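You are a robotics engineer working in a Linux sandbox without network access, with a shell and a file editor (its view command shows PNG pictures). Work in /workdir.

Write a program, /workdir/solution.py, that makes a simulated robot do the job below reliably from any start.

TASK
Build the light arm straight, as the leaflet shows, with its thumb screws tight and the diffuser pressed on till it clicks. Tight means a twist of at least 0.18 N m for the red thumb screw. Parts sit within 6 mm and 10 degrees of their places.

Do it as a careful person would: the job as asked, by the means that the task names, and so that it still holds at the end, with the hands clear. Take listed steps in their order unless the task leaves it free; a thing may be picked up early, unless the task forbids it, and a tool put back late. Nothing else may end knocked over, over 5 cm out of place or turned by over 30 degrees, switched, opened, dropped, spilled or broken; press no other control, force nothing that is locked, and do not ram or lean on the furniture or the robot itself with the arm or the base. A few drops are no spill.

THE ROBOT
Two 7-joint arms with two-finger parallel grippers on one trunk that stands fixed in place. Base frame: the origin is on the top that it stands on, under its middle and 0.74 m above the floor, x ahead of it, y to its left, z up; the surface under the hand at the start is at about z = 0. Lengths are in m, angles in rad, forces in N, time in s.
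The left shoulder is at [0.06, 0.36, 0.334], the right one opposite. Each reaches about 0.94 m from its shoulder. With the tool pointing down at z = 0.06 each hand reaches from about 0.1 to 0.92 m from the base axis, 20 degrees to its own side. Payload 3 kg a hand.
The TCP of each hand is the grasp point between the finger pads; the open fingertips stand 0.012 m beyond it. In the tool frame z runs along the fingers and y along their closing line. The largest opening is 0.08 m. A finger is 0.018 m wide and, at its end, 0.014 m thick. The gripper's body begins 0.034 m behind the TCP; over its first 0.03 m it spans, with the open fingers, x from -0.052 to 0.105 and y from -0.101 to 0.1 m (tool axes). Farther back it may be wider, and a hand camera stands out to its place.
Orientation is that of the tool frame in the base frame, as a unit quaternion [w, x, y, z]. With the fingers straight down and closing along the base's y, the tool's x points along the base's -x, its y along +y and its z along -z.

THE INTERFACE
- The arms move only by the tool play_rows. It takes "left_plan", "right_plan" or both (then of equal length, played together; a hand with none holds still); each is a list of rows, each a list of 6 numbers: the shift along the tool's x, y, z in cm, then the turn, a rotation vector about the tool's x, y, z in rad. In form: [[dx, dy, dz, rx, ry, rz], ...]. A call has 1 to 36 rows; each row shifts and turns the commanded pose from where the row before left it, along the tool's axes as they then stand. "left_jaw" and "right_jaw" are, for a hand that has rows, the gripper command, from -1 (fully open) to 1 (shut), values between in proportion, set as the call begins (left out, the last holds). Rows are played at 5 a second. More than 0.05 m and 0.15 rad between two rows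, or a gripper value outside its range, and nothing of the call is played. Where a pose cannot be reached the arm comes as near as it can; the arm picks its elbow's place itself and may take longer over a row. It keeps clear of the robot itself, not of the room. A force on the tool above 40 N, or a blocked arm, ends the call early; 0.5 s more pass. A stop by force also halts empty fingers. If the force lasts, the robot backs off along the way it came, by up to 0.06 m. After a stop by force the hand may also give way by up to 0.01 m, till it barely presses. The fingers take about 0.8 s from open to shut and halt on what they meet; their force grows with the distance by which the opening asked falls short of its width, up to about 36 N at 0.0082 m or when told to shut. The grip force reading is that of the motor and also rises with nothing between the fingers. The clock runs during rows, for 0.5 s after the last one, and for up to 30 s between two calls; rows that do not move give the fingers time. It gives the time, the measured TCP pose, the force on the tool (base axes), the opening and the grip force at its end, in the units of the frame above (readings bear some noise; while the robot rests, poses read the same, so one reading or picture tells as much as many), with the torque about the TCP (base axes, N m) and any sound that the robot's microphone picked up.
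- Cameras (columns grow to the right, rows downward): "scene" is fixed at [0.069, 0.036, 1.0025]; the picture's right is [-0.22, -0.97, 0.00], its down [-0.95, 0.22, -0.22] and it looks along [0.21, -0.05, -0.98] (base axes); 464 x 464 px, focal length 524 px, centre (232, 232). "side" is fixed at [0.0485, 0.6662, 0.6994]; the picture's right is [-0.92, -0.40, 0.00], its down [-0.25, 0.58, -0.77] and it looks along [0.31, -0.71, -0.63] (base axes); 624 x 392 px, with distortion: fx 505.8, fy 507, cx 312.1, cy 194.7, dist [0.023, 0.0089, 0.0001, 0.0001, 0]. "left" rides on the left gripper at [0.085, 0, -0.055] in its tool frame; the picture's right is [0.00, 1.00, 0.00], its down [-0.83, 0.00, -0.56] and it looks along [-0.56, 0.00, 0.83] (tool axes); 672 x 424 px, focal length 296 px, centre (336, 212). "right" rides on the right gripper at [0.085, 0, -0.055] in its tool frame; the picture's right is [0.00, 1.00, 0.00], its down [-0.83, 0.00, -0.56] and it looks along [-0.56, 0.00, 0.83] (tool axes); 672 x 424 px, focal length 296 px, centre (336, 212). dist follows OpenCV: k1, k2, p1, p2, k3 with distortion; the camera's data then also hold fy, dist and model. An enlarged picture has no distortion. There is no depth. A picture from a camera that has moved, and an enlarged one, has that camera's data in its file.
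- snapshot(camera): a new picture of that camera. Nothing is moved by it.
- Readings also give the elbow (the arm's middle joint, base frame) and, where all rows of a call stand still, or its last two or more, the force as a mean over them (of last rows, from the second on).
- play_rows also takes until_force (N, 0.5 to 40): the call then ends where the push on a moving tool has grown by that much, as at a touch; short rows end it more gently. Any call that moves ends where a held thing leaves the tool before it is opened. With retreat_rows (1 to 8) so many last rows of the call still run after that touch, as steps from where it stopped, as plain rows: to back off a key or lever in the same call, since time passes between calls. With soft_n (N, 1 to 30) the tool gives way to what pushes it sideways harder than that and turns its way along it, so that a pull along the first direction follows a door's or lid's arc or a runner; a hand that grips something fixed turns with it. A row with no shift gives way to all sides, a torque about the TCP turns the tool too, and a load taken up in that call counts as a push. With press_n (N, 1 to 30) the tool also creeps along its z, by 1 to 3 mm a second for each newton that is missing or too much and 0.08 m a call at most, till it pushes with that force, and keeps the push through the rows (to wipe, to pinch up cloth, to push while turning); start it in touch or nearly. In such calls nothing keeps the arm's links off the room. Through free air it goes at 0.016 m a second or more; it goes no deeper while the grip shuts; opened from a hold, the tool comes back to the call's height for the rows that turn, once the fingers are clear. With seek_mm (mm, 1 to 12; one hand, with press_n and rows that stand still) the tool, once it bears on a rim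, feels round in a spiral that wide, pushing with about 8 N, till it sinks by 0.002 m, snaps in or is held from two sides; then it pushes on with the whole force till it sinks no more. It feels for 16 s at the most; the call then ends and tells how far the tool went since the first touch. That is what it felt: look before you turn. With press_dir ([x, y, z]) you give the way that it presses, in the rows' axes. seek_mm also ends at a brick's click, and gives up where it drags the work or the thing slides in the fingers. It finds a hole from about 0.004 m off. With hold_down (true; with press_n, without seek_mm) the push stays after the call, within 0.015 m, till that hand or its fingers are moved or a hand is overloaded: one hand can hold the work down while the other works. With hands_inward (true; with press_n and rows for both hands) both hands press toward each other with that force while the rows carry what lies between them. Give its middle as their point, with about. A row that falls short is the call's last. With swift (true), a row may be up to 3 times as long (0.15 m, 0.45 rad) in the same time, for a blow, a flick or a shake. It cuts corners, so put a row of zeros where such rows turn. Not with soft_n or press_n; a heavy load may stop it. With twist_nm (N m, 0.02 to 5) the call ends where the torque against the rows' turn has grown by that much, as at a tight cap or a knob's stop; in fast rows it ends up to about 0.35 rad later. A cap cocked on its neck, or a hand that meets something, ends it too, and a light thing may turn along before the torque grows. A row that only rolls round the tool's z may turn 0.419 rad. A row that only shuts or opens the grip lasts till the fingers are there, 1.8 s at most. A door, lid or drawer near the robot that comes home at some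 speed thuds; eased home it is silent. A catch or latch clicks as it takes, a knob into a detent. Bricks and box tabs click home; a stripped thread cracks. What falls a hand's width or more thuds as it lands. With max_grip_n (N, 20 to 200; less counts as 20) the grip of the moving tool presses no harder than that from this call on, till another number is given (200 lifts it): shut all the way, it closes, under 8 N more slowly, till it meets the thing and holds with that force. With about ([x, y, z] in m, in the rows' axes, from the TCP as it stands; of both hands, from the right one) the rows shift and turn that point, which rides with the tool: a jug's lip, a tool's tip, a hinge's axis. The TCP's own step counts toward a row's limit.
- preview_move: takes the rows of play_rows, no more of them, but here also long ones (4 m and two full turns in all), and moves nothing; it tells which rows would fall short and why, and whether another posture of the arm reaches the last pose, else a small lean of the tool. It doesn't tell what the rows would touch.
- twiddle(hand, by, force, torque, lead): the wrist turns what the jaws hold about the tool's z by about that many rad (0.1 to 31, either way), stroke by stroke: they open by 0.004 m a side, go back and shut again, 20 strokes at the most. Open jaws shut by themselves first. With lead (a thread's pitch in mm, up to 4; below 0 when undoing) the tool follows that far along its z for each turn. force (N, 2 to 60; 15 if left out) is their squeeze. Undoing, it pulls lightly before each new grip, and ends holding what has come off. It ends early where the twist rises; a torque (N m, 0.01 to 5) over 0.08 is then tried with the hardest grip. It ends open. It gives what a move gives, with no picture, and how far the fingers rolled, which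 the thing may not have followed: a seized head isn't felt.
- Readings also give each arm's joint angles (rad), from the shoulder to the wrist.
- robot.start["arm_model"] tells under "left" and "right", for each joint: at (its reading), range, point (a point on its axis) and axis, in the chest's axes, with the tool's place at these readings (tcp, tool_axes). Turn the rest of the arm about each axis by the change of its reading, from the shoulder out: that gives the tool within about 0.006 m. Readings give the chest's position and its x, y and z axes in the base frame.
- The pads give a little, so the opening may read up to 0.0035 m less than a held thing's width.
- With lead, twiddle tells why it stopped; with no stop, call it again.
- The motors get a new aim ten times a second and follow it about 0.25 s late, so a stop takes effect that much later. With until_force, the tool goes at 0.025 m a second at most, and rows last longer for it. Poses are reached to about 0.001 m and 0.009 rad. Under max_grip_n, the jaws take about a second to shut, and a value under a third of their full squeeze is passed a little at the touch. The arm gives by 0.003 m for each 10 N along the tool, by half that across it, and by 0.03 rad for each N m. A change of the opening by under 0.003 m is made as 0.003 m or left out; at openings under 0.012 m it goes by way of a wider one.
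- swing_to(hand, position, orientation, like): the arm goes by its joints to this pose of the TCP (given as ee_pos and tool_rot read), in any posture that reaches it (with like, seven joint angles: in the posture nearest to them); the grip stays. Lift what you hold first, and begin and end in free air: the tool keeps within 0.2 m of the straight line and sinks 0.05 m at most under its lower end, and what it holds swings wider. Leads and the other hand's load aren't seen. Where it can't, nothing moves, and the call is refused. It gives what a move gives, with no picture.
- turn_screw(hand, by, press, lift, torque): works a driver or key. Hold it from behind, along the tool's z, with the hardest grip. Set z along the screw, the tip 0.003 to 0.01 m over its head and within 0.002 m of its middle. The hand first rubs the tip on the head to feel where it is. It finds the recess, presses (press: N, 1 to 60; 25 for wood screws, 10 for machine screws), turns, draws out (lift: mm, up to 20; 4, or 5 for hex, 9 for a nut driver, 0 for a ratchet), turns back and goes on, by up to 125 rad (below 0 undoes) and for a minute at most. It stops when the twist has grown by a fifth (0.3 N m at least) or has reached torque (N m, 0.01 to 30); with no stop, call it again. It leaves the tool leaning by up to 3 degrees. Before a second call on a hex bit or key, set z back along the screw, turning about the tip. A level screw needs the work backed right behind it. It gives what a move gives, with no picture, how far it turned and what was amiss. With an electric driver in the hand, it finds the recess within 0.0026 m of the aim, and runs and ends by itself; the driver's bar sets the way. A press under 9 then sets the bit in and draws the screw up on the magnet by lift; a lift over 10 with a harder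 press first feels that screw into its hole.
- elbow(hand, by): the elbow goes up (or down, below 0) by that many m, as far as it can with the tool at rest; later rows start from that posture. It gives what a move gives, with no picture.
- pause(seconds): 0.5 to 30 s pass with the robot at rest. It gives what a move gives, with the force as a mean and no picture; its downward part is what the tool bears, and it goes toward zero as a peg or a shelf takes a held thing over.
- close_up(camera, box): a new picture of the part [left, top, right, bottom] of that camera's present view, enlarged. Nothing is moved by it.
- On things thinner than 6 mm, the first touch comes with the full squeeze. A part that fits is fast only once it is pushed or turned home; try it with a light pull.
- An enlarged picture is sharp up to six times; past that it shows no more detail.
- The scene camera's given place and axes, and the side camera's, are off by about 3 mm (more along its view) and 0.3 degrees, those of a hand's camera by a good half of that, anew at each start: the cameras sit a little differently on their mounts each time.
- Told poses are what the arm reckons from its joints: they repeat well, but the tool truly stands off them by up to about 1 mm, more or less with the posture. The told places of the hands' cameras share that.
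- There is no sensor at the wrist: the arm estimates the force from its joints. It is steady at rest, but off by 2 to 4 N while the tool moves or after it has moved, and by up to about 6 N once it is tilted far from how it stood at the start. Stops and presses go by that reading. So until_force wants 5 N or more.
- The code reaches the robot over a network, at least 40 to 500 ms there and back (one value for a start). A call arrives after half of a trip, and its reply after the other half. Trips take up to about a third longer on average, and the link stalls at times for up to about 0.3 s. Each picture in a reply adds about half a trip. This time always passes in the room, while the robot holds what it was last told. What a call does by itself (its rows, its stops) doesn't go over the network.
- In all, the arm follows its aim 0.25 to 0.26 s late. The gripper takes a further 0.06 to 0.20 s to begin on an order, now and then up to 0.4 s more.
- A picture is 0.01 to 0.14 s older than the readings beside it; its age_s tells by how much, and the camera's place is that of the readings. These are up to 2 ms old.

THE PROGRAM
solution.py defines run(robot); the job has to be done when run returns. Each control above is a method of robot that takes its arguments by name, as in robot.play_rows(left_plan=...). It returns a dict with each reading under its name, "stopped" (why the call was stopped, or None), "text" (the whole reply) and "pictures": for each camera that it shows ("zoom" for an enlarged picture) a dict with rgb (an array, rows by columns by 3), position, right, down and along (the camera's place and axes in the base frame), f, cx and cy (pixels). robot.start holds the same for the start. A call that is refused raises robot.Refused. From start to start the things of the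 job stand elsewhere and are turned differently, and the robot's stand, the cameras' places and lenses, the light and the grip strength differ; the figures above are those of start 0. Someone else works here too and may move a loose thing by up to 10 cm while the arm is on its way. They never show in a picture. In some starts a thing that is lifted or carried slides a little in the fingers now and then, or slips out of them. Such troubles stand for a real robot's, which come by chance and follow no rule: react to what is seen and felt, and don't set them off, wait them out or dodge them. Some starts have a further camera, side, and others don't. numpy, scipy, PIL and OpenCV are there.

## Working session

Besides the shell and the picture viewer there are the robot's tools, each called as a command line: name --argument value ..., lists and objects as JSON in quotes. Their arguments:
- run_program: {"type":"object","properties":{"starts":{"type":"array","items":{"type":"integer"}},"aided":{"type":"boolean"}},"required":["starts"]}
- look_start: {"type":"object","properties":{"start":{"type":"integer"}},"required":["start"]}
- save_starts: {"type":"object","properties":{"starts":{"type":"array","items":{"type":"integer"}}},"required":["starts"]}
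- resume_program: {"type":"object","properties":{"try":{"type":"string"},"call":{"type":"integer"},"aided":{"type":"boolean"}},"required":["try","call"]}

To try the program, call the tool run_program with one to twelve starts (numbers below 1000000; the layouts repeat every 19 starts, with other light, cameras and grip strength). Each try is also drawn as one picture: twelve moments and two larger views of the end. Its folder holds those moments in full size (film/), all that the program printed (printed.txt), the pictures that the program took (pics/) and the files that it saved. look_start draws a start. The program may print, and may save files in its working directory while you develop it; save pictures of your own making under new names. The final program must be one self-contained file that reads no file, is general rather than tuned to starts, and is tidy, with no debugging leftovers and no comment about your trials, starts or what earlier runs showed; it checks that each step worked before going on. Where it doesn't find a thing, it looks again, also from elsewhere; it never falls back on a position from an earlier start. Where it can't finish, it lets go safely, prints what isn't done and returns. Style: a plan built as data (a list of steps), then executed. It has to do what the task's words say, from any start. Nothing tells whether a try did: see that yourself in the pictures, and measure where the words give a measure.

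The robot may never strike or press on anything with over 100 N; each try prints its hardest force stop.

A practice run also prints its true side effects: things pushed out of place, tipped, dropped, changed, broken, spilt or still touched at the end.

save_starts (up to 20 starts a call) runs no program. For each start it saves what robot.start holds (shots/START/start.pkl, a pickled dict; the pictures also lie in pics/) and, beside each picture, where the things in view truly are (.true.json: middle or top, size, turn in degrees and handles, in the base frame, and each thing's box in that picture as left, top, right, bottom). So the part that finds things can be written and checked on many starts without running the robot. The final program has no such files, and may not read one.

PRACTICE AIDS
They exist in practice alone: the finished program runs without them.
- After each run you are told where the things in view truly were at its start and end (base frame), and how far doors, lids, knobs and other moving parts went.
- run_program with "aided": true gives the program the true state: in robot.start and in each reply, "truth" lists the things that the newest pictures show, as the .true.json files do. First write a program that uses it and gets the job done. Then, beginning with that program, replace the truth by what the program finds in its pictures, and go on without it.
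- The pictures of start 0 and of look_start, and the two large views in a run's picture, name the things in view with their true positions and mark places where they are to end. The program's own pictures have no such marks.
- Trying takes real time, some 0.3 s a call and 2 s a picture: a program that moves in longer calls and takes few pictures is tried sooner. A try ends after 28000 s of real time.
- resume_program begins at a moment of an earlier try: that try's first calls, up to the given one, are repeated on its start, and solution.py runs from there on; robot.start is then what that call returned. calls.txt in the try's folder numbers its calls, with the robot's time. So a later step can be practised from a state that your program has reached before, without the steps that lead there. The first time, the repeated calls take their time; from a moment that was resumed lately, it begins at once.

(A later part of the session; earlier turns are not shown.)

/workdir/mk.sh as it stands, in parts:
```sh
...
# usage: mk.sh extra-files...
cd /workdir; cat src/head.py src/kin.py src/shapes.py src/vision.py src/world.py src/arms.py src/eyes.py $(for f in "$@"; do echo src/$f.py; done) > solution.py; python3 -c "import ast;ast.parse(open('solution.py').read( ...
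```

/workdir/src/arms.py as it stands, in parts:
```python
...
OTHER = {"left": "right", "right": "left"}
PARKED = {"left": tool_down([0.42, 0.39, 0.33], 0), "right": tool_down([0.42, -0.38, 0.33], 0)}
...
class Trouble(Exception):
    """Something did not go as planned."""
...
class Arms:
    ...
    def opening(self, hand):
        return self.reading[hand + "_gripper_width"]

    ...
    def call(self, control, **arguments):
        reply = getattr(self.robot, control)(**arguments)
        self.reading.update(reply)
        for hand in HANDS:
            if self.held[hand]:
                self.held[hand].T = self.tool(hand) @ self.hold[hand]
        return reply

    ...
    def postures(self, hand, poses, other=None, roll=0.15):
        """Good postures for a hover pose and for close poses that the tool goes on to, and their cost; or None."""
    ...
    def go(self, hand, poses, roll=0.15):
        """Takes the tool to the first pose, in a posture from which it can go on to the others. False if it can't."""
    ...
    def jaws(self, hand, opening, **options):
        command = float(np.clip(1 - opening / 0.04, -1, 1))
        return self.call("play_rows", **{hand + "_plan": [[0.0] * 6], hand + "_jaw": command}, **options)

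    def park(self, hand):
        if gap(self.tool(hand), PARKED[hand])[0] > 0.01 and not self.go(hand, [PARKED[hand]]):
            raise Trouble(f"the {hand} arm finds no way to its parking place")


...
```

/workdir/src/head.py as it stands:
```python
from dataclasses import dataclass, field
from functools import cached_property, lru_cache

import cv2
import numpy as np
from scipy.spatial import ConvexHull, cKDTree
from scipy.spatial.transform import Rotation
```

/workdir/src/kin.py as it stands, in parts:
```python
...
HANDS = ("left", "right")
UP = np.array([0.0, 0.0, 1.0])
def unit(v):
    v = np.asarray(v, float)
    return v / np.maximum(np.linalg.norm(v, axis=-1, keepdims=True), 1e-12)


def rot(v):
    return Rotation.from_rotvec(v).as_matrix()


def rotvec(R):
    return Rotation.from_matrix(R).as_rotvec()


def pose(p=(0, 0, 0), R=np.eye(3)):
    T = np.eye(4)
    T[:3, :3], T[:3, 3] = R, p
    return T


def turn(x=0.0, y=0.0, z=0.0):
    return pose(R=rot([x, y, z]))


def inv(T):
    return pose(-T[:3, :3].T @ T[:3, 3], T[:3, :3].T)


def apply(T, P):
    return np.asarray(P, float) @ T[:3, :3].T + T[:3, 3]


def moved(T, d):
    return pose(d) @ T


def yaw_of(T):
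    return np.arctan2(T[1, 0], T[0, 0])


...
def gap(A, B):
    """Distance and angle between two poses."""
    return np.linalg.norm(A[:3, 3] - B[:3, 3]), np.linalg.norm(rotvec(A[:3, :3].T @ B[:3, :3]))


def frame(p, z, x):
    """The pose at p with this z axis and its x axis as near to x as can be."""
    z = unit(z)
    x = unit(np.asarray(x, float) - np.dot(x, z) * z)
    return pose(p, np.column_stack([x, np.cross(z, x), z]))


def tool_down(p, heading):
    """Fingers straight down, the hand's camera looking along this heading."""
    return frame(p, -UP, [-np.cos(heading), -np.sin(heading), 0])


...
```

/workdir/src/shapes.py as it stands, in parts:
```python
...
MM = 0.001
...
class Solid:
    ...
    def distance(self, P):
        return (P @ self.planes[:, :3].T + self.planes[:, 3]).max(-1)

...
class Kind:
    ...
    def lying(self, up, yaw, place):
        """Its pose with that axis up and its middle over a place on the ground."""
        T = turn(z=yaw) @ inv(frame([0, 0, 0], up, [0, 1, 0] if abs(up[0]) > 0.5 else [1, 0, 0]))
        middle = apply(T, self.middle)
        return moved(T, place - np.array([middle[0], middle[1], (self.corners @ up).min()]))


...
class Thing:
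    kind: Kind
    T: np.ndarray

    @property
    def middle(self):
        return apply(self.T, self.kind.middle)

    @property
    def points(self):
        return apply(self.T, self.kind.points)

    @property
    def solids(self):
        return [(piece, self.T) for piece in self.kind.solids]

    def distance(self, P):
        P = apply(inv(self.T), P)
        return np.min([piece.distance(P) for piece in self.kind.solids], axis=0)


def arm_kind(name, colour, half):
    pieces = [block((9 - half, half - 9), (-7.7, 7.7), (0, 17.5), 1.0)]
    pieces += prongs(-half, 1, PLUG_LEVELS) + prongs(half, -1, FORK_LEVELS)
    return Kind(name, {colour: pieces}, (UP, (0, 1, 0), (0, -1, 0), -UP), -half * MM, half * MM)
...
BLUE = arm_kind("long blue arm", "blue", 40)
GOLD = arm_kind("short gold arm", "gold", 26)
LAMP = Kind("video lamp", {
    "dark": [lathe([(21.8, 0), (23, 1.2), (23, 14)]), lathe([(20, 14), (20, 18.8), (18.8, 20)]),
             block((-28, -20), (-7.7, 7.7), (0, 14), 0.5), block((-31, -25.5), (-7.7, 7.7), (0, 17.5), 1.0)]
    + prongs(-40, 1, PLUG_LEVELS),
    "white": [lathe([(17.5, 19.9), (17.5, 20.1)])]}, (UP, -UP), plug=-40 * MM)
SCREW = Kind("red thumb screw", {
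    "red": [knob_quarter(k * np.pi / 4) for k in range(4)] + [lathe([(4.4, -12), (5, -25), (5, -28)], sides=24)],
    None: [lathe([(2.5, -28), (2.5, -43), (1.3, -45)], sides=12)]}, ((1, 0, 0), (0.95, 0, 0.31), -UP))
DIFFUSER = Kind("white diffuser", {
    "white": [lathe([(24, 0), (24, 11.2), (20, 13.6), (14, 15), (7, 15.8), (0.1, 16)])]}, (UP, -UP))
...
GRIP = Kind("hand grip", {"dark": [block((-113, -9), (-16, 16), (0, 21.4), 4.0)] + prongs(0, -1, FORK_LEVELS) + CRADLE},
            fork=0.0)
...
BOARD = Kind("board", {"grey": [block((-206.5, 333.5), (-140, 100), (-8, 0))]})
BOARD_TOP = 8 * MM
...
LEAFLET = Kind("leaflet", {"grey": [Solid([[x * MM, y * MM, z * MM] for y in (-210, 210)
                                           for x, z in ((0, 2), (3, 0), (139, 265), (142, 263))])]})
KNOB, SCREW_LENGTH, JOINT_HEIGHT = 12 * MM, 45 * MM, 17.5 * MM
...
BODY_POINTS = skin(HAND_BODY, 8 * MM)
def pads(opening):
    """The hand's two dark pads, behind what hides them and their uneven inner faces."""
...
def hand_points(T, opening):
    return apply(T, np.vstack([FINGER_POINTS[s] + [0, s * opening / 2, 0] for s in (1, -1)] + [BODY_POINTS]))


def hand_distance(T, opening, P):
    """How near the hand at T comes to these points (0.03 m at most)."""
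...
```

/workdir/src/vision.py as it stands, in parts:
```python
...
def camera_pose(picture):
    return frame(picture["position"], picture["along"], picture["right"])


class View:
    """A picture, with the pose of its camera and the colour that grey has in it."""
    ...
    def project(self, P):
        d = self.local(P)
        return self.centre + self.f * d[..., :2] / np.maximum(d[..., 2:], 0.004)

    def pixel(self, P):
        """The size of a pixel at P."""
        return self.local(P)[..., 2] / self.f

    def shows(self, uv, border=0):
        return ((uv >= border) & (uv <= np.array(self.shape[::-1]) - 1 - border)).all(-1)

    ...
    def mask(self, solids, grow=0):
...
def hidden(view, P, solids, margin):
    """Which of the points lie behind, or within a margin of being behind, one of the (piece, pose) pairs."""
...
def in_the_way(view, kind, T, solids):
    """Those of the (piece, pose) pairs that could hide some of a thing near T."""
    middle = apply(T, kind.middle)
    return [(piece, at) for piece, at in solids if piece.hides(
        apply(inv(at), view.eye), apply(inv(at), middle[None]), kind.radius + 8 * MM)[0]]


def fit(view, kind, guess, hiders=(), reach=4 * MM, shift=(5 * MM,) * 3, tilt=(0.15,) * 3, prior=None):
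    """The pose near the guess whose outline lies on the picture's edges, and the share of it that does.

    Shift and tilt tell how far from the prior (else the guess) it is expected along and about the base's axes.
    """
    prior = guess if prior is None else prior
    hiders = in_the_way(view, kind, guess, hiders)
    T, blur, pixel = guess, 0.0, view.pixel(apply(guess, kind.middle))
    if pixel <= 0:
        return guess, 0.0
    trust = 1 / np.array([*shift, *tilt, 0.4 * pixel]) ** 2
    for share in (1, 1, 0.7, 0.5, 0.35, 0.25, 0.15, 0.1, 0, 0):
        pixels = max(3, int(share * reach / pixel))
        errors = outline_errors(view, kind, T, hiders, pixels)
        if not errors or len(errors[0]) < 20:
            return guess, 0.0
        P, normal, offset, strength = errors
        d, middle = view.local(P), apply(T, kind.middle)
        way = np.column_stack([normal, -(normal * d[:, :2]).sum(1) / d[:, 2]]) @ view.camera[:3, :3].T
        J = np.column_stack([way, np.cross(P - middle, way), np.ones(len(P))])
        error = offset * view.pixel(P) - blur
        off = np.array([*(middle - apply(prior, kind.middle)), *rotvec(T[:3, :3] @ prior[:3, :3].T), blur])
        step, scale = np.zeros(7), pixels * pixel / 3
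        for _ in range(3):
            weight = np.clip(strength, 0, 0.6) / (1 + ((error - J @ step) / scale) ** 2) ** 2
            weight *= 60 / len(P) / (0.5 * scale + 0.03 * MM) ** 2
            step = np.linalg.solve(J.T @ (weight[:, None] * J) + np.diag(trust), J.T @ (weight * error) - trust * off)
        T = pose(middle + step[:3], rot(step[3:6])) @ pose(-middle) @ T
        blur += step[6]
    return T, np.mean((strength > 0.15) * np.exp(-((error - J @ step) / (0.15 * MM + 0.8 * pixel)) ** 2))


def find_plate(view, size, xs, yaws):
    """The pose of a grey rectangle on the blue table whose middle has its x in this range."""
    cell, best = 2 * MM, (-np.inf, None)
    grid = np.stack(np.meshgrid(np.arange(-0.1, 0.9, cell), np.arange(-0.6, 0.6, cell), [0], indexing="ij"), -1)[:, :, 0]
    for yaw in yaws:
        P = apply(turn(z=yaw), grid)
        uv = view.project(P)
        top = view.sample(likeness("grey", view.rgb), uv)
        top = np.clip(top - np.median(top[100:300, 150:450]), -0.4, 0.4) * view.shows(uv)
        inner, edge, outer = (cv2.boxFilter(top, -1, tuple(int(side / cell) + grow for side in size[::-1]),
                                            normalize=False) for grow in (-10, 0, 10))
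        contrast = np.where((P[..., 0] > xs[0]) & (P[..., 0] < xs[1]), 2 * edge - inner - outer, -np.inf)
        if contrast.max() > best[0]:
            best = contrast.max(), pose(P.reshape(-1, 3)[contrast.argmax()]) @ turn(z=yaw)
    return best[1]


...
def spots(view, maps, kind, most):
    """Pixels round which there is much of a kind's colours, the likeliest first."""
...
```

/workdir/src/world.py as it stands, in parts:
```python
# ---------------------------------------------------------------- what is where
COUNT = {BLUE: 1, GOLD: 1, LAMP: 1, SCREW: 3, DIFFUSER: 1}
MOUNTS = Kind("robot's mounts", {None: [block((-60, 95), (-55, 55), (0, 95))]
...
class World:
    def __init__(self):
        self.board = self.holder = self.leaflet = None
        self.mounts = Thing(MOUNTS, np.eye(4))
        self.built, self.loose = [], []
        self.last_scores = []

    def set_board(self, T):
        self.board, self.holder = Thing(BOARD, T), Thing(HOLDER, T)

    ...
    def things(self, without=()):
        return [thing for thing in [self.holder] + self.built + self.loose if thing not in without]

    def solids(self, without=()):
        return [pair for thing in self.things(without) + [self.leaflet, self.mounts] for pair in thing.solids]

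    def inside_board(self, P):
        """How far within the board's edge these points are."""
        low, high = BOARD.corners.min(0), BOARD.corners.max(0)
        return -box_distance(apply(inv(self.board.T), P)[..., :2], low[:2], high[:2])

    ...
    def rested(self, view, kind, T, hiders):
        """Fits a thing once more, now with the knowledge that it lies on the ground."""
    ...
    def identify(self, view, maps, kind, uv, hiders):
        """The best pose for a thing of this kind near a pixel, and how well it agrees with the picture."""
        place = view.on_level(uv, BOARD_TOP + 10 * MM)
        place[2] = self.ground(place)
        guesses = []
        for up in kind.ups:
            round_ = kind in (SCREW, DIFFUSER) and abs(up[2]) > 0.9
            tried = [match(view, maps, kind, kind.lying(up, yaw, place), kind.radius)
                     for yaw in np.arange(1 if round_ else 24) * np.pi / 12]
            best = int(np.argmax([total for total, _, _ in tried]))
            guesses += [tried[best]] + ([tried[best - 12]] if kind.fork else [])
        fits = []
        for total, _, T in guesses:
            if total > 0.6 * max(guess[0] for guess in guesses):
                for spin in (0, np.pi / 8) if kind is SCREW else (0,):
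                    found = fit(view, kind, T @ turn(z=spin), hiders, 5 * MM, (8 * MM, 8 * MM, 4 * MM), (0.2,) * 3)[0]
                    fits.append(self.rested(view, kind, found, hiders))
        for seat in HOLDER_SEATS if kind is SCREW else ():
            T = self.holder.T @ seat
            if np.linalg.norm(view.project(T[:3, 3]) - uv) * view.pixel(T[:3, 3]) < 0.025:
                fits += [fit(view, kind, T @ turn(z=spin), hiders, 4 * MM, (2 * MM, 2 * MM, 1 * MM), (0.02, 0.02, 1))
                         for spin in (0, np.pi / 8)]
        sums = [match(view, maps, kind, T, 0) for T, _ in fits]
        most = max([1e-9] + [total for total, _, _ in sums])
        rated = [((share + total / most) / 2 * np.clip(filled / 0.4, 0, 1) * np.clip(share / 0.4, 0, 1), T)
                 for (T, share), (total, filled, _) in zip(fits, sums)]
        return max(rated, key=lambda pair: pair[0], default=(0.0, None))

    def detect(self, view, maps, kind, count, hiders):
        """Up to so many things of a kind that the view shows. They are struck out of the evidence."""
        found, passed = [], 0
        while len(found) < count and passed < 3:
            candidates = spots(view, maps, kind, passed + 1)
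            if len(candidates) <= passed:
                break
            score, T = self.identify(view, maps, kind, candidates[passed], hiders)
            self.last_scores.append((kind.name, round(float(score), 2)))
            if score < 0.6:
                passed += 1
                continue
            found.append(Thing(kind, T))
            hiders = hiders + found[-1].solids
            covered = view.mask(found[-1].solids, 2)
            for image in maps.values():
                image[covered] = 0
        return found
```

```bash
cd /workdir && grep -n -i -B1 -A12 "twiddle" runs/010_start15/printed.txt | cut -c1-330 | head -70; grep -n twiddle runs/*/calls.txt | cut -c1-250; grep -h ">>" runs/011_start1/log.txt | sed 's/[0-9.]\+/N/g' | sort | uniq -c | sort -rn | cut -c1-300 | head -20
```

```text
runs/006_start8/calls.txt:46:46 87.6 s twiddle
runs/006_start8/calls.txt:47:47 89.7 s twiddle
runs/006_start8/calls.txt:48:48 91.8 s twiddle
runs/007_start15/calls.txt:61:61 148.3 s twiddle
runs/007_start15/calls.txt:62:62 209.7 s twiddle
runs/007_start15/calls.txt:63:63 253.8 s twiddle
      1          >> stopped in row N (right hand): the force on the tool changed by as much as was asked; the commanded pose now lies on the row's line, as far along as the tool got
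```

```bash
cd /workdir && cut -c1-420 runs/007_start15/printed.txt | tail -42; cut -c1-420 runs/006_start8/printed.txt | tail -16
```

```text
   T hand grip [0.365, 0.196, 0.019] -90.0 0
   fine [-0.4 -2.6 -1.8] [-4.  0. -2.]
   fine [ 0.3 -0.4 -0.7] [-4.  0. -2.]
   fine [-0.3 -0.1 -0.2] [2. 0. 6.]
screw t 74.6 p [0.4331, 0.0438, 0.0573] F [-0.6, 0.2, 0.7] M [0.2, -0.04, 0.09] w 0.0245 gf 27.9
    >> hardest press of base, trunk or arm so far: 60 N
    >> stops so far: 2
   fine [-0.7 -2.  -1.9] [-6.  0. -2.]
   fine [-0.4 -0.7 -0.3] [ 2. -2.  6.]
   fine [ 0.5  0.2 -0.4] [ 2. -2. -2.]
 t 82.5 p [0.3645, 0.1439, 0.075] F [-1.1, -0.7, -0.3] M [0.18, -0.12, 0.04] w 0.0245 gf 27.8
    >> hardest press of base, trunk or arm so far: 60 N
    >> stops so far: 2
STOP going to [0.3645 0.1415 0.0479] t 86.0 p [0.3647, 0.1436, 0.0576] F [1.2, -0.6, 1.7] M [0.12, 0.15, 0.08] w 0.0245 gf 28.1
    >> hardest press of base, trunk or arm so far: 60 N
    >> stops so far: 2
    >> stopped in row 11 (right hand): the force on the tool changed by as much as was asked; the commanded pose now lies on the row's line, as far along as the tool got
down t 86.0 p [0.3647, 0.1436, 0.0576] F [1.2, -0.6, 1.7] M [0.12, 0.15, 0.08] w 0.0245 gf 28.1
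    >> hardest press of base, trunk or arm so far: 60 N
    >> stops so far: 2
    >> stopped in row 11 (right hand): the force on the tool changed by as much as was asked; the commanded pose now lies on the row's line, as far along as the tool got
tw t 148.3 p [0.3648, 0.1438, 0.0547] F [-0.3, 0.2, 0.6] M [0.19, -0.08, 0.08] w 0.0387 gf 0.1
    >> hardest press of base, trunk or arm so far: 60 N
    >> stops so far: 2
    >> fingers rolled: 16.93
    >> strokes: 6
tw t 209.7 p [0.3653, 0.1428, 0.0528] F [-1.5, 0.1, 1.1] M [0.13, -0.08, 0.15] w 0.0387 gf 0.0
    >> hardest press of base, trunk or arm so far: 60 N
    >> stops so far: 2
    >> fingers rolled: 15.708
    >> strokes: 6
tw t 253.8 p [0.3648, 0.1436, 0.052] F [0.2, -0.2, -0.7] M [0.08, -0.12, 0.14] w 0.0383 gf 0.0
    >> hardest press of base, trunk or arm so far: 60 N
    >> stops so far: 2
    >> fingers rolled: 4.992
    >> strokes: 5
    >> stopped: the twist at the wrist rose to the torque asked for
   T long blue arm [0.365, 0.104, 0.017] -90.0 0
   T hand grip [0.365, 0.196, 0.019] -90.0 0
   T red thumb screw [0.365, 0.143, 0.031] -118.0 0
   T red thumb screw [0.414, 0.1, 0.021] -137.0 90
   T red thumb screw [0.419, -0.189, 0.013] -5.0 91
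    >> fingers rolled: 0.0
    >> strokes: 0
    >> stopped: the grip shut on nothing
dict_keys(['stopped', 'text', 'time_s', 'left_ee_pos', 'left_tool_rot', 'left_contact_force', 'left_mean force', 'left_moment', 'left_gripper_width', 'left_gripper_force', 'left_joint angles', 'left_elbow', 'right_ee_pos', 'right_tool_rot', 'right_contact_force', 'right_mean force', 'right_moment', 'right_gripper_width', 'right_gripper_force', 'right_joint angles', 'right_elbow', 'chest position', 'chest axes', 'fing
tw t 89.7 p [0.3845, -0.047, 0.0922] F [-0.5, -0.4, 0.6] M [-0.02, -0.1, -0.02] w 0.0 gf 0.1 stop the jaws are shut, and hold nothing
    >> fingers rolled: 0.0
    >> strokes: 0
    >> stopped: the jaws are shut, and hold nothing
dict_keys(['stopped', 'text', 'time_s', 'left_ee_pos', 'left_tool_rot', 'left_contact_force', 'left_mean force', 'left_moment', 'left_gripper_width', 'left_gripper_force', 'left_joint angles', 'left_elbow', 'right_ee_pos', 'right_tool_rot', 'right_contact_force', 'right_mean force', 'right_moment', 'right_gripper_width', 'right_gripper_force', 'right_joint angles', 'right_elbow', 'chest position', 'chest axes', 'fing
tw t 91.8 p [0.3845, -0.047, 0.0922] F [-0.5, -0.4, 0.6] M [-0.02, -0.1, -0.02] w 0.0 gf 0.0 stop the jaws are shut, and hold nothing
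    >> fingers rolled: 0.0
    >> strokes: 0
    >> stopped: the jaws are shut, and hold nothing
dict_keys(['stopped', 'text', 'time_s', 'left_ee_pos', 'left_tool_rot', 'left_contact_force', 'left_mean force', 'left_moment', 'left_gripper_width', 'left_gripper_force', 'left_joint angles', 'left_elbow', 'right_ee_pos', 'right_tool_rot', 'right_contact_force', 'right_mean force', 'right_moment', 'right_gripper_width', 'right_gripper_force', 'right_joint angles', 'right_elbow', 'chest position', 'chest axes', 'fing
stopped stopped in row 4 (right hand): the force on the tool passed its limit at 60 N (the readings are from after the stop) (hand on the other arm); the commanded pose is now the measured one
[{'name': 'long blue arm', 'centre': [0.2, 0.198, 0.009], 'size': [0.096, 0.016, 0.018], 'yaw': -85.0, 'tilt': 0, 'foot_top_z': [0.0, 0.018]}, {'name': 'short gold arm', 'centre': [0.27, -0.13, 0.017], 'size': [0.068, 0.016, 0.018], 'yaw': 161.0, 'tilt': 0, 'foot_top_z': [0.008, 0.026]}, {'name': 'video lamp', 'centre': [0.2, -0.262, 0.014], 'size': [0.071, 0.046, 0.02], 'yaw': 26.0, 'tilt': 11, 'foot_top_z': [-0.004
```

```bash
cd /workdir && python3 - <<'E'
s=open('src/vision.py').read()
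s=s.replace('''def fit(view, kind, guess, hiders=(), reach=4 * MM, shift=(5 * MM,) * 3, tilt=(0.15,) * 3, prior=None):
    """The pose near the guess whose outline lies on the picture's edges, and the share of it that does.

    Shift and tilt tell how far from the prior (else the guess) it is expected along and about the base's axes.
    """
    prior = guess if prior is None else prior
''','''def fit(view, kind, guess, hiders, reach, shift, tilt, axes=np.eye(3)):
    """The pose near the guess whose outline lies on the picture's edges, and the share of it that does.

    Shift and tilt tell how far from the guess it is expected along and about the axes.
    """
''')
s=s.replace('''    trust = 1 / np.array([*shift, *tilt, 0.4 * pixel]) ** 2
''','''    basis = block_diag(axes, axes, 1)
    trust = basis / np.array([*shift, *tilt, 0.4 * pixel]) ** 2 @ basis.T
''')
s=s.replace("apply(prior, kind.middle)), *rotvec(T[:3, :3] @ prior[:3, :3].T)","apply(guess, kind.middle)), *rotvec(T[:3, :3] @ guess[:3, :3].T)")
s=s.replace("+ np.diag(trust), J.T @ (weight * error) - trust * off)","+ trust, J.T @ (weight * error) - trust @ off)")
s=s.replace('''def find_plate(''','''def best_fit(view, kind, guesses, *terms):
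    """The best of the fits from several guesses. A screw is also tried with its lobes turned on."""
    spins = np.arange(3) * np.pi / 12 if kind is SCREW else (0,)
    return max((fit(view, kind, T @ turn(z=spin), *terms) for T in guesses for spin in spins), key=lambda pair: pair[1])


def find_plate(''')
open('src/vision.py','w').write(s)
s=open('src/head.py').read()
s=s.replace("from dataclasses import dataclass, field\nfrom functools import cached_property, lru_cache\n","from contextlib import contextmanager\nfrom dataclasses import dataclass\nfrom functools import cached_property\n").replace("from scipy.spatial import C","from scipy.linalg import block_diag\nfrom scipy.spatial import C")
open('src/head.py','w').write(s)
s=open('src/world.py').read()
s=s.replace("        self.last_scores = []\n","").replace("            self.last_scores.append((kind.name, round(float(score), 2)))\n","")
s=s.replace('''                for spin in (0, np.pi / 8) if kind is SCREW else (0,):
                    found = fit(view, kind, T @ turn(z=spin), hiders, 5 * MM, (8 * MM, 8 * MM, 4 * MM), (0.2,) * 3)[0]
                    fits.append(self.rested(view, kind, found, hiders))
''','''                found = best_fit(view, kind, [T], hiders, 5 * MM, (8 * MM, 8 * MM, 4 * MM), (0.2,) * 3)[0]
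                fits.append(self.rested(view, kind, found, hiders))
''')
s=s.replace('''                fits += [fit(view, kind, T @ turn(z=spin), hiders, 4 * MM, (2 * MM, 2 * MM, 1 * MM), (0.02, 0.02, 1))
                         for spin in (0, np.pi / 8)]
''','''                fits.append(best_fit(view, kind, [T], hiders, 4 * MM, (2 * MM, 2 * MM, 1 * MM), (0.02, 0.02, 1)))
''')
s=s[:s.index("    def detect(")]+'''    def search(self, view, hiders):
        """Adds those of the missing things that lie well within the view to the loose ones."""
        maps = self.maps(view, hiders)
        for kind in COUNT:
            passed = 0
            while self.missing(kind) and passed < 3 and len(candidates := spots(view, maps, kind, passed + 1)) > passed:
                score, T = self.identify(view, maps, kind, candidates[passed], hiders)
                if score < SURE or not view.shows(view.project(apply(T, kind.extremes)), 3).all():
                    passed += 1
                    continue
                self.loose.append(Thing(kind, T))
                hiders = hiders + self.loose[-1].solids
                covered = view.mask(self.loose[-1].solids, 2)
                for image in maps.values():
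                    image[covered] = 0
'''
s=s.replace("COUNT = {BLUE: 1, GOLD: 1, LAMP: 1, SCREW: 3, DIFFUSER: 1}","COUNT = {SCREW: 3, BLUE: 1, GOLD: 1, LAMP: 1, DIFFUSER: 1}\nSURE = 0.6")
s=s.replace('''    def solids(self, without=()):''','''    def missing(self, kind):
        return COUNT[kind] - sum(thing.kind is kind for thing in self.built + self.loose)

    def solids(self, without=()):''')
open('src/world.py','w').write(s)
s=open('src/shapes.py').read()
s=s.replace('''    T: np.ndarray

    @property
    def middle''','''    T: np.ndarray
    inspected: bool = False

    @property
    def middle''')
s=s.replace('''        return np.min([piece.distance(P) for piece in self.kind.solids], axis=0)
''','''        return np.min([piece.distance(P) for piece in self.kind.solids], axis=0)

    def hole(self, x):
        """The pose of the upper mouth of the joint at its plug or fork."""
        return self.T @ pose([x, 0, JOINT_HEIGHT])
''')
open('src/shapes.py','w').write(s)
E
cat > src/eyes.py <<'E'


# ---------------------------------------------------------------- looking
HOVER = 0.115
FLAT = dict(shift=(0.02, 0.02, 0.1 * MM), tilt=(0.001, 0.001, 0.1))
TABLE_HALVES = [np.array([[x, side * y, 0] for x in (0.1, 0.58) for y in (-0.06, 0.42)]) for side in (1, -1)]
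LOOKOUTS = [(hand, tool_down([x, side * y, 0.3], side * heading)) for x, y, heading in (
    (0.35, 0.12, 0), (0.3, 0.0, -1.6), (0.35, 0.36, 0), (0.3, 0.05, 3.1), (0.36, 0.3, 1.6))
    for hand, side in (("left", 1), ("right", -1))]


class Eyes:
    """Finds and measures things with the cameras, allowing for how each one really sits on its mount."""

    def __init__(self, robot, arms, world):
        self.robot, self.arms, self.world = robot, arms, world
        self.lens, self.told, self.grey = {}, {}, {}
        self.error = {camera: np.eye(4) for camera in ("scene",) + HANDS}

    def carrier(self, camera):
        return np.eye(4) if camera == "scene" else self.arms.tool(camera)

    def expected(self, camera, carrier):
        """The geometry of the camera's whole view with its hand at that pose."""
        return View(self.lens[camera], carrier @ self.error[camera] @ self.told[camera], self.grey[camera])

    def hiders(self, camera, *without):
        return self.world.solids(without) + self.arms.solids(camera)

    def view(self, camera, points=None, border=0.0):
        """A new picture, enlarged to show these points with a border round them."""
        self.arms.call("pause", seconds=0.5)
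        if camera not in self.lens:
            picture = self.lens[camera] = self.robot.snapshot(camera=camera)["pictures"][camera]
            self.told[camera] = inv(self.carrier(camera)) @ camera_pose(picture)
            self.grey[camera] = np.full(3, np.median(picture["rgb"]))
        whole = self.expected(camera, self.carrier(camera))
        size = np.array(whole.shape[::-1])
        low, span = np.zeros(2), size
        if points is not None:
            uv = whole.project(points)
            extent = np.ptp(uv, axis=0) + 2 * border / abs(whole.pixel(points.mean(0)))
            span = size * np.clip((extent / size).max(), 1 / 6, 1)
            low = np.clip((uv.min(0) + uv.max(0) - span) / 2, 0, size - span)
        box = np.round([*low, *(low + span)]).astype(int).tolist()
        picture = self.robot.close_up(camera=camera, box=box)["pictures"]["zoom"]
        view = View(picture, whole.camera, self.grey[camera])
        if self.world.leaflet:
            bare = view.mask(self.world.board.solids) & ~view.mask(self.hiders(camera), 5)
            if bare.mean() > 0.15:
                self.grey[camera] = np.median(picture["rgb"][bare], axis=0)
        return View(picture, whole.camera, self.grey[camera])

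    def calibrate(self, hand):
        """Learns from the pads of its open hand where a camera really sits."""
        self.arms.jaws(hand, 0.08)
        kind = pads(self.arms.opening(hand))
        for heading in (0, 0.8, -0.8):
            if heading and not self.arms.go(hand, [tool_down(PARKED[hand][:3, 3], heading)]):
                continue
            view = self.view(hand, apply(self.arms.tool(hand), kind.corners), 8 * MM)
            T = self.arms.tool(hand)
            for reach in (7 * MM, 3 * MM):
                T, share = fit(view, kind, T, (), reach, (3 * MM,) * 3, (0.001,) * 3)
            if share > 0.5:
                self.error[hand] = inv(T) @ self.arms.tool(hand) @ self.error[hand]
                return self.arms.park(hand)
        raise Trouble(f"the {hand} camera does not see its fingers")

    def find_board(self):
        """Finds the board, which carries the grip and the screw holder, and the leaflet behind it."""
        for camera in ("scene", "scene") + HANDS:
            if camera != "scene":
                self.arms.use(camera)
                self.arms.go(camera, [tool_down([0.32, 0, 0.42], 0)])
            view = self.view(camera, np.vstack(TABLE_HALVES) if camera == "scene" else None)
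            hiders = self.arms.solids(camera)
            plate = find_plate(view, (0.24, 0.54), (0.2, 0.5), np.radians(np.arange(-6, 7, 2)))
            T = moved(plate @ turn(z=-np.pi / 2) @ pose(-BOARD.middle * [1, 1, 0]), BOARD_TOP * UP)
            self.grey[camera] = np.median(view.picture["rgb"][view.mask(Thing(BOARD, T).solids)], axis=0)
            view = View(view.picture, view.camera, self.grey[camera])
            T, share = fit(view, BOARD, T, hiders, 8 * MM, **FLAT)
            foot = find_plate(view, (0.06, 0.42), plate[0, 3] + np.array([0.15, 0.3]), np.radians(np.arange(-12, 13, 2)))
            foot, foot_share = fit(view, LEAFLET, foot @ pose([-0.03, 0, 0]), hiders, 10 * MM, **FLAT)
            if share > 0.4 and foot_share > 0.15:
                self.world.set_board(T)
                self.world.built, self.world.leaflet = [Thing(GRIP, T)], Thing(LEAFLET, foot)
                return camera
        raise Trouble("the board and the leaflet are not to be seen")

    def measure_grip(self, camera):
        """Measures the grip from close by, and makes the camera that found the board agree."""
        world, grip = self.world, self.world.built[0]
        for hand, heading in (("left", 0), ("left", -1.5), ("right", 0), ("right", 1.5)):
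            self.arms.use(hand)
            if not self.arms.go(hand, [tool_down(grip.middle * [1, 1, 0] + [-0.02, 0, HOVER], heading)]):
                continue
            view = self.view(hand, grip.points, 15 * MM)
            T = grip.T
            for reach in (12 * MM, 6 * MM, 2 * MM):
                T, share = fit(view, GRIP, T, self.hiders(hand, grip), reach, (0.02, 0.02, 0.5 * MM), (0.002, 0.002, 0.1))
            if share > 0.5:
                level = pose([*T[:2, 3], BOARD_TOP]) @ turn(z=yaw_of(T))
                change = level @ inv(grip.T)
                if camera == "scene":
                    self.error[camera] = change @ self.error[camera]
                grip.T, world.leaflet.T = T, change @ world.leaflet.T
                return world.set_board(level)
        raise Trouble("the hand grip is not in its cradle")

    def survey(self):
        """Brings the loose things up to date, from above and, for any that are missing, with the hands' cameras."""
        world = self.world
        for hand in HANDS:
            self.arms.park(hand)
        held = [thing for thing in world.loose if thing in self.arms.held.values()]
        known, world.loose = [thing for thing in world.loose if thing not in held], list(held)
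        for half in TABLE_HALVES:
            world.search(self.view("scene", half), self.hiders("scene"))
        for old in known[:]:
            for i, new in enumerate(world.loose):
                if new.kind is old.kind and new not in held and old.distance(new.points).max() < 7 * MM:
                    world.loose[i] = old if old.inspected else new
                    known.remove(old)
                    break
        for old in known:
            if world.missing(old.kind):
                world.loose.append(old)
        for hand, tool in LOOKOUTS:
            if any(world.missing(kind) for kind in COUNT) and not self.arms.held[hand]:
                self.arms.use(hand)
                if self.arms.go(hand, [tool]):
                    world.search(self.view(hand), self.hiders(hand))

    def recognise(self, hand, thing):
        """Finds out anew how a loose thing lies, if the hand's camera sees it near where it was."""
        view = self.view(hand, thing.points, 15 * MM)
        hiders = self.hiders(hand, thing)
        score, T = self.world.identify(view, self.world.maps(view, hiders), thing.kind, view.project(thing.middle), hiders)
        if score >= SURE:
            thing.T, thing.inspected = T, True
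        return score >= SURE

    def vantages(self, thing):
        """Hands and tool poses for a look at a thing, best first: unhidden, from its side, in an easy posture."""
        options, points = [], thing.points[::9]
        others = self.world.solids([thing])
        length = thing.T[:3, 2 if thing.kind is SCREW else 0] * (thing.kind is not DIFFUSER)
        for heading in np.arange(12) * np.pi / 6:
            way = np.array([np.cos(heading), np.sin(heading), 0])
            for ahead, cost in ((0.04, 0), (0, 0.3), (-0.04, 1)):
                tool = tool_down(thing.middle * [1, 1, 0] - ahead * way + (HOVER + 0.005) * UP, heading)
                view = self.expected("left", tool)
                cost += 6 * hidden(view, points, in_the_way(view, thing.kind, thing.T, others), 2 * MM).mean()
                options += [(cost + 1.5 * (way @ length) ** 2 + found[1], hand, tool) for hand in HANDS
                            if not self.arms.held[hand] and (found := self.arms.postures(hand, [tool], alone=True))]
        return [option[1:] for option in sorted(options, key=lambda option: option[0])]

    def inspect(self, thing):
        """Measures a loose thing and its near neighbours from close by."""
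        tried = []
        for hand, tool in self.vantages(thing):
            if len(tried) == 2:
                break
            if any(gap(tool, other)[1] < 0.8 for other in tried):
                continue
            self.arms.use(hand)
            if not self.arms.go(hand, [tool]):
                continue
            if self.recognise(hand, thing):
                whole = self.expected(hand, tool)
                for other in self.world.loose:
                    if (not other.inspected and thing.distance(other.points).min() < 0.04
                            and whole.shows(whole.project(other.points)).all()):
                        self.recognise(hand, other)
                return
            tried.append(tool)
        self.world.loose.remove(thing)
        raise Trouble(f"the {thing.kind.name} is no longer where it was")

    def refit(self, hand, thing, reach=3 * MM, tilt=(0.004, 0.004, 0.03)):
        """Measures a thing whose pose is nearly known. False if it is not there."""
        view = self.view(hand, thing.points, 2 * reach)
        T, share = fit(view, thing.kind, thing.T, self.hiders(hand, thing), reach, (reach, reach, reach / 3), tilt)
        if share > 0.45:
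            thing.T = T
        return share > 0.45

    def see_held(self, hand, camera=None):
        """Measures how a thing sits in the hand, with that hand's camera or the other one's."""
        camera, thing, tool = camera or hand, self.arms.held[hand], self.arms.tool(hand)
        view = self.view(camera, thing.points, 10 * MM)
        hiders = self.arms.solids(camera)
        spindle = thing.kind is SCREW and abs(thing.T[:3, 2] @ tool[:3, 1]) < 0.7
        axes = frame((0, 0, 0), thing.T[:3, 2] if spindle else tool[:3, 2], np.cross(tool[:3, 1], thing.T[:3, 2])
                     if spindle else tool[:3, 0])[:3, :3]
        terms = hiders, 4 * MM, (4 * MM, (1 if camera == hand else 4) * MM, 4 * MM), (0.02, 0.2, 0.3 if spindle else 0.02), axes
        T, share = best_fit(view, thing.kind, [thing.T], *terms)
        if share < 0.65:
            slides = [tool @ pose([x, 0, z]) @ turn(y=angle) @ inv(tool) @ thing.T
                      for x in (-6 * MM, 0, 6 * MM) for z in (0, 5 * MM) for angle in (-0.35, 0, 0.35)]
            T, share = best_fit(view, thing.kind, slides, *terms)
        if share < 0.4:
            raise Trouble(f"the {thing.kind.name} does not sit in the {hand} hand as it should")
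        thing.T = T
        self.arms.take(hand, thing)
E
cat > src/grasps.py <<'E'


# ---------------------------------------------------------------- grasps
MOST_LEAN = 0.8
LEAST_SPREAD = 1.53
DETOUR = {"direct": 0.0, "hand over": 1.5, "set aside": 5.0}


@dataclass(eq=False)
class Grasp:
    """The tool's pose in the frame of a thing that it holds, and the width between the pads."""
    tool: np.ndarray
    width: float
    cost: float = 0.0


@dataclass
class Visit:
    """A pose for a hand close to the table, with the opening that it has room for."""
    hand: str
    tool: np.ndarray
    opening: float
    cost: float
    grasp: Grasp


@dataclass
class Goal:
    """The poses at which a thing may be put, and how far the tool may lean there."""
    poses: list
    lean: float


def lean_of(tool):
    return np.arccos(np.clip(-tool[2, 2], -1, 1))


def way_up(tool):
    """The steepest way that runs along the pads' faces."""
    return unit(UP - tool[:3, 1] * tool[2, 1])


def above(tool):
    return moved(tool, way_up(tool) * max(HOVER - tool[2, 3], 0.04) / way_up(tool)[2])


def pinches(kind, up):
    """Where a thing can be pinched: middle (mm), closing line, width (mm), how far past the TCP the middle lies (mm), cost."""
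    level = np.arctan2(up[1], up[0]) + np.pi / 2
    all_round = [np.array([np.cos(a), np.sin(a), 0]) for a in level + np.arange(6) * np.pi / 6]
    if kind is SCREW:
        for across in all_round if abs(up[2]) > 0.9 else all_round[:1]:
            yield (0, 0, -6), across, 24.4, (7, 3), 0
            for z in (-23, -25, -27):
                yield (0, 0, z), across, 10, (4, 6, 8), -0.1 * (z + 23)
        yield (0, 0, -6), UP, 12, (18.5,), 0
    elif kind is DIFFUSER:
        for across in all_round:
            yield (0, 0, 5.6), across, 48, (8.2, 6.5), 0
    elif kind is LAMP:
        for a in np.radians([0, -25, 25, -50, 50]):
            yield (0, 0, 7), np.array([np.sin(a), np.cos(a), 0]), 46, (7.3, 9.5), 0.3 * abs(a)
    else:
        for x in np.array([0, -0.5, 0.5, -1, 1]) * (kind.fork / MM - 18):
            yield (x, 0, 8.75), np.array([0, 1, 0]), 15.4, (6, 8.5), 0.015 * abs(x)
            yield (x, 0, 8.75), UP, 17.5, (7, 9), 0.015 * abs(x)


def grasps(kind, up, least_spread=0.0, most_spread=MOST_LEAN):
    """The grasps on a thing that come at it within these angles of a direction in its frame."""
    for middle, closing, width, depths, cost in pinches(kind, up):
        first = -UP if abs(closing[2]) < 0.5 else unit(up[2] * UP - up + 1e-6)
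        for angle in np.radians(np.arange(0, 360, 10)):
            z = rot(closing * angle) @ first
            if least_spread <= np.arccos(np.clip(-z @ up, -1, 1)) <= most_spread:
                for side in (1, -1):
                    for rank, depth in enumerate(depths):
                        tool = frame((np.array(middle) - depth * z) * MM, z, np.cross(side * closing, z))
                        yield Grasp(tool, width * MM, cost + 0.15 * rank)


def clears_itself(kind, grasp):
    return hand_distance(grasp.tool, grasp.width + 4 * MM, kind.points) > 1.4 * MM


def hands_fit(a, b):
    """Whether two hands have room to hold a thing with these grasps at once."""
    return all(hand_distance(one.tool, one.width + spare, hand_points(other.tool, other.width + spare)) > 2 * MM
               and hand_distance(one.tool, one.width, apply(other.tool, BODY_POINTS)) > 8 * MM
               for one, other in ((a, b), (b, a)) for spare in (0, 14 * MM))


class Planner:
    """Works out how to take, pass on and put down things."""

    def __init__(self, arms, world):
        self.arms, self.world = arms, world

    def room(self, tool, opening, without):
        """How near the hand comes to the ground, and to other things, on its way down to this pose."""
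        world = self.world
        others = np.vstack([thing.points for thing in world.things(without) if thing not in self.arms.held.values()])
        P = hand_points(tool, opening)
        ground = (P[:, 2] - world.ground(P, 2 * MM)).min()
        least = min(world.leaflet.distance(P).min() - 2 * MM, world.mounts.distance(P).min() - 4 * MM)
        for height in (0, 8 * MM, 16 * MM, 28 * MM, 40 * MM):
            if min(ground, least) > 0:
                least = min(least, hand_distance(moved(tool, height * way_up(tool)), opening, others))
        return ground, least

    def visits(self, hands, tool, grasp, thing):
        """The ways in which these hands can come to a pose from above."""
        for spare, cost in ((14 * MM, 0), (7 * MM, 0.4)):
            ground, least = self.room(tool, grasp.width + spare, [thing])
            if ground > 1.2 * MM and least > (4 if cost == 0 else 1.5) * MM:
                cost += grasp.cost + 2 * lean_of(tool) ** 2 + (2 * MM / least) ** 2 + (1 * MM / ground) ** 2
                return [Visit(hand, tool, grasp.width + spare, cost + 0.5 * found[1] + self.arms.whim(), grasp) for hand in hands
                        if (found := self.arms.postures(hand, [above(tool), tool], alone=True))]
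        return []

    def placing(self, hands, thing, grasp, goal, enough=4):
        """The best way to bring a thing that is held so to its goal, or None."""
        found = []
        for T in goal.poses:
            if lean_of(T @ grasp.tool) <= goal.lean and len(found) < enough:
                found += self.visits(hands, T @ grasp.tool, grasp, thing)
        return min(found, key=lambda visit: visit.cost, default=None)

    def taking_over(self, giver, thing, grasp, goal):
        """The grasp with which the other hand can take a held thing over and bring it to its goal, or None."""
        up = goal.poses[0][2, :3]
        options = [other for other in grasps(thing.kind, -grasp.tool[:3, 2], LEAST_SPREAD, np.pi)
                   if -other.tool[:3, 2] @ up >= np.cos(goal.lean) and abs(other.tool[:3, 1] @ grasp.tool[:3, 1]) > 0.95]
        for other in sorted(options, key=lambda other: other.cost + 3 * np.arccos(min(1, -other.tool[:3, 2] @ up))):
            if (hands_fit(grasp, other) and clears_itself(thing.kind, other)
                    and self.placing([OTHER[giver]], thing, other, goal, 1)):
                return other
        return None

    def onward(self, visit, thing, goal, route):
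        """What it costs to go on from a pick by this route, or None."""
        if route == "direct":
            place = self.placing([visit.hand], thing, visit.grasp, goal, 2)
            return place and place.cost
        if route == "hand over":
            other = self.taking_over(visit.hand, thing, visit.grasp, goal)
            return other and 0.5 + other.cost + 3 * lean_of(goal.poses[0] @ other.tool)
        return 0.5

    def picking(self, thing, goal):
        """The best way to pick a thing up, in view of what is to become of it; or None."""
        up, options = thing.T[2, :3], []
        for grasp in grasps(thing.kind, up):
            slope = np.arcsin(grasp.tool[:3, 1] @ up)
            for askew in (0, 0.5, 1) if 0.1 < abs(slope) < 0.4 else (0,):
                tool = thing.T @ grasp.tool
                tool = tool @ turn(x=askew * slope)
                options.append((grasp.cost + 2 * lean_of(tool) ** 2 + 4 * askew * abs(slope), grasp, tool))
        options.sort(key=lambda option: option[0])
        best, least, known = None, np.inf, {}
        for route, detour in DETOUR.items() if goal else [("set aside", 0)]:
            rated = 0
            for cost, grasp, tool in options:
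                if cost + detour + 0.9 > least or rated >= 12:
                    break
                spread = goal and np.arccos(np.clip(-grasp.tool[:3, 2] @ goal.poses[0][2, :3], -1, 1))
                if route == "direct" and spread > goal.lean or route == "hand over" and spread < LEAST_SPREAD - goal.lean:
                    continue
                if id(tool) not in known:
                    fits = clears_itself(thing.kind, Grasp(inv(thing.T) @ tool, grasp.width + (2 * MM if cost else 0)))
                    known[id(tool)] = self.visits(HANDS, tool, grasp, thing) if fits else []
                for visit in known[id(tool)]:
                    if (rest := self.onward(visit, thing, goal, route)) is not None:
                        rated += 1
                        total = visit.cost + cost - grasp.cost - 2 * lean_of(tool) ** 2 + detour + rest
                        if total < least:
                            best, least = visit, total
        return best

    def meeting(self, giver, grasp, other):
        """Poses for the giving and the taking hand at which they can meet, best first."""
        taker, options = OTHER[giver], []
        a, b = grasp.tool[:3, 2], other.tool[:3, 2]
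        down = unit(np.cross(np.cross(a, b) if a @ b > -0.99 else grasp.tool[:3, 1], a - b))
        down *= 1 if down @ (a + b) > -1e-6 else -1
        between = frame((grasp.tool[:3, 3] + other.tool[:3, 3]) / 2, down, a - b)
        toward = np.pi / 2 if giver == "left" else -np.pi / 2
        for height in (0.15, 0.22):
            for heading in toward + np.radians([0, -30, 30, -60, 60]):
                for bias in (0, -0.3, 0.3):
                    T = tool_down([self.world.board.middle[0], 0, height], heading) @ turn(y=bias) @ inv(between)
                    give, take = T @ grasp.tool, T @ other.tool
                    first = self.arms.postures(giver, [give], alone=True)
                    second = first and self.arms.postures(taker, [take @ pose([0, 0, -0.06]), take], first[0][0])
                    if second:
                        options.append((first[1] + second[1] + 5 * height + self.arms.whim(), give))
        return [give for _, give in sorted(options, key=lambda option: option[0])]

    def free_places(self, thing):
        """Places on even ground, away from other things, from the leaflet and from where the light arm grows."""
        world, radius = self.world, thing.kind.radius
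        P = np.mgrid[0.18:0.46:0.015, -0.33:0.33:0.015, 0:1].reshape(3, -1).T
        line = apply(world.board.T, np.linspace([0, 0, 0], [0.23, 0, 0], 24))
        others = np.vstack([other.points[::5] for other in world.things([thing])])
        free = np.minimum(cKDTree(others[:, :2]).query(P[:, :2])[0], cKDTree(line[:, :2]).query(P[:, :2])[0] - 0.025) - radius
        good = (np.abs(world.inside_board(P)) > radius + 4 * MM) & (world.leaflet.distance(P) > 0.12) & (free > 0.012)
        merit = np.minimum(free, 0.05) - 0.07 * np.linalg.norm(P - [0.29, 0, 0], axis=1)
        P[:, 2] = world.ground(P)
        places = []
        for p in P[good][np.argsort(-merit[good])]:
            if all(np.linalg.norm(p - q) > 0.04 for q in places):
                places.append(p)
        return places

    def setting_aside(self, hand, thing, grasp):
        """How to put a held thing on a free place, lying as it will by itself if the hand allows that; or None."""
        up, ups = -grasp.tool[:3, 2], thing.kind.ups
        if thing.kind is SCREW:
            ups = apply(turn(z=np.arctan2(up[1], up[0])), ups)
        nearest = max(ups, key=lambda axis: axis @ up)
        for axis in [nearest] * bool(nearest @ up > np.cos(MOST_LEAN)) + [up]:
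            for place in self.free_places(thing)[:6]:
                poses = [thing.kind.lying(axis, yaw, place) for yaw in np.arange(8) * np.pi / 4]
                if visit := self.placing([hand], thing, grasp, Goal(poses, MOST_LEAN), 8):
                    return visit
        return None
E
```

```text
(no output)
```

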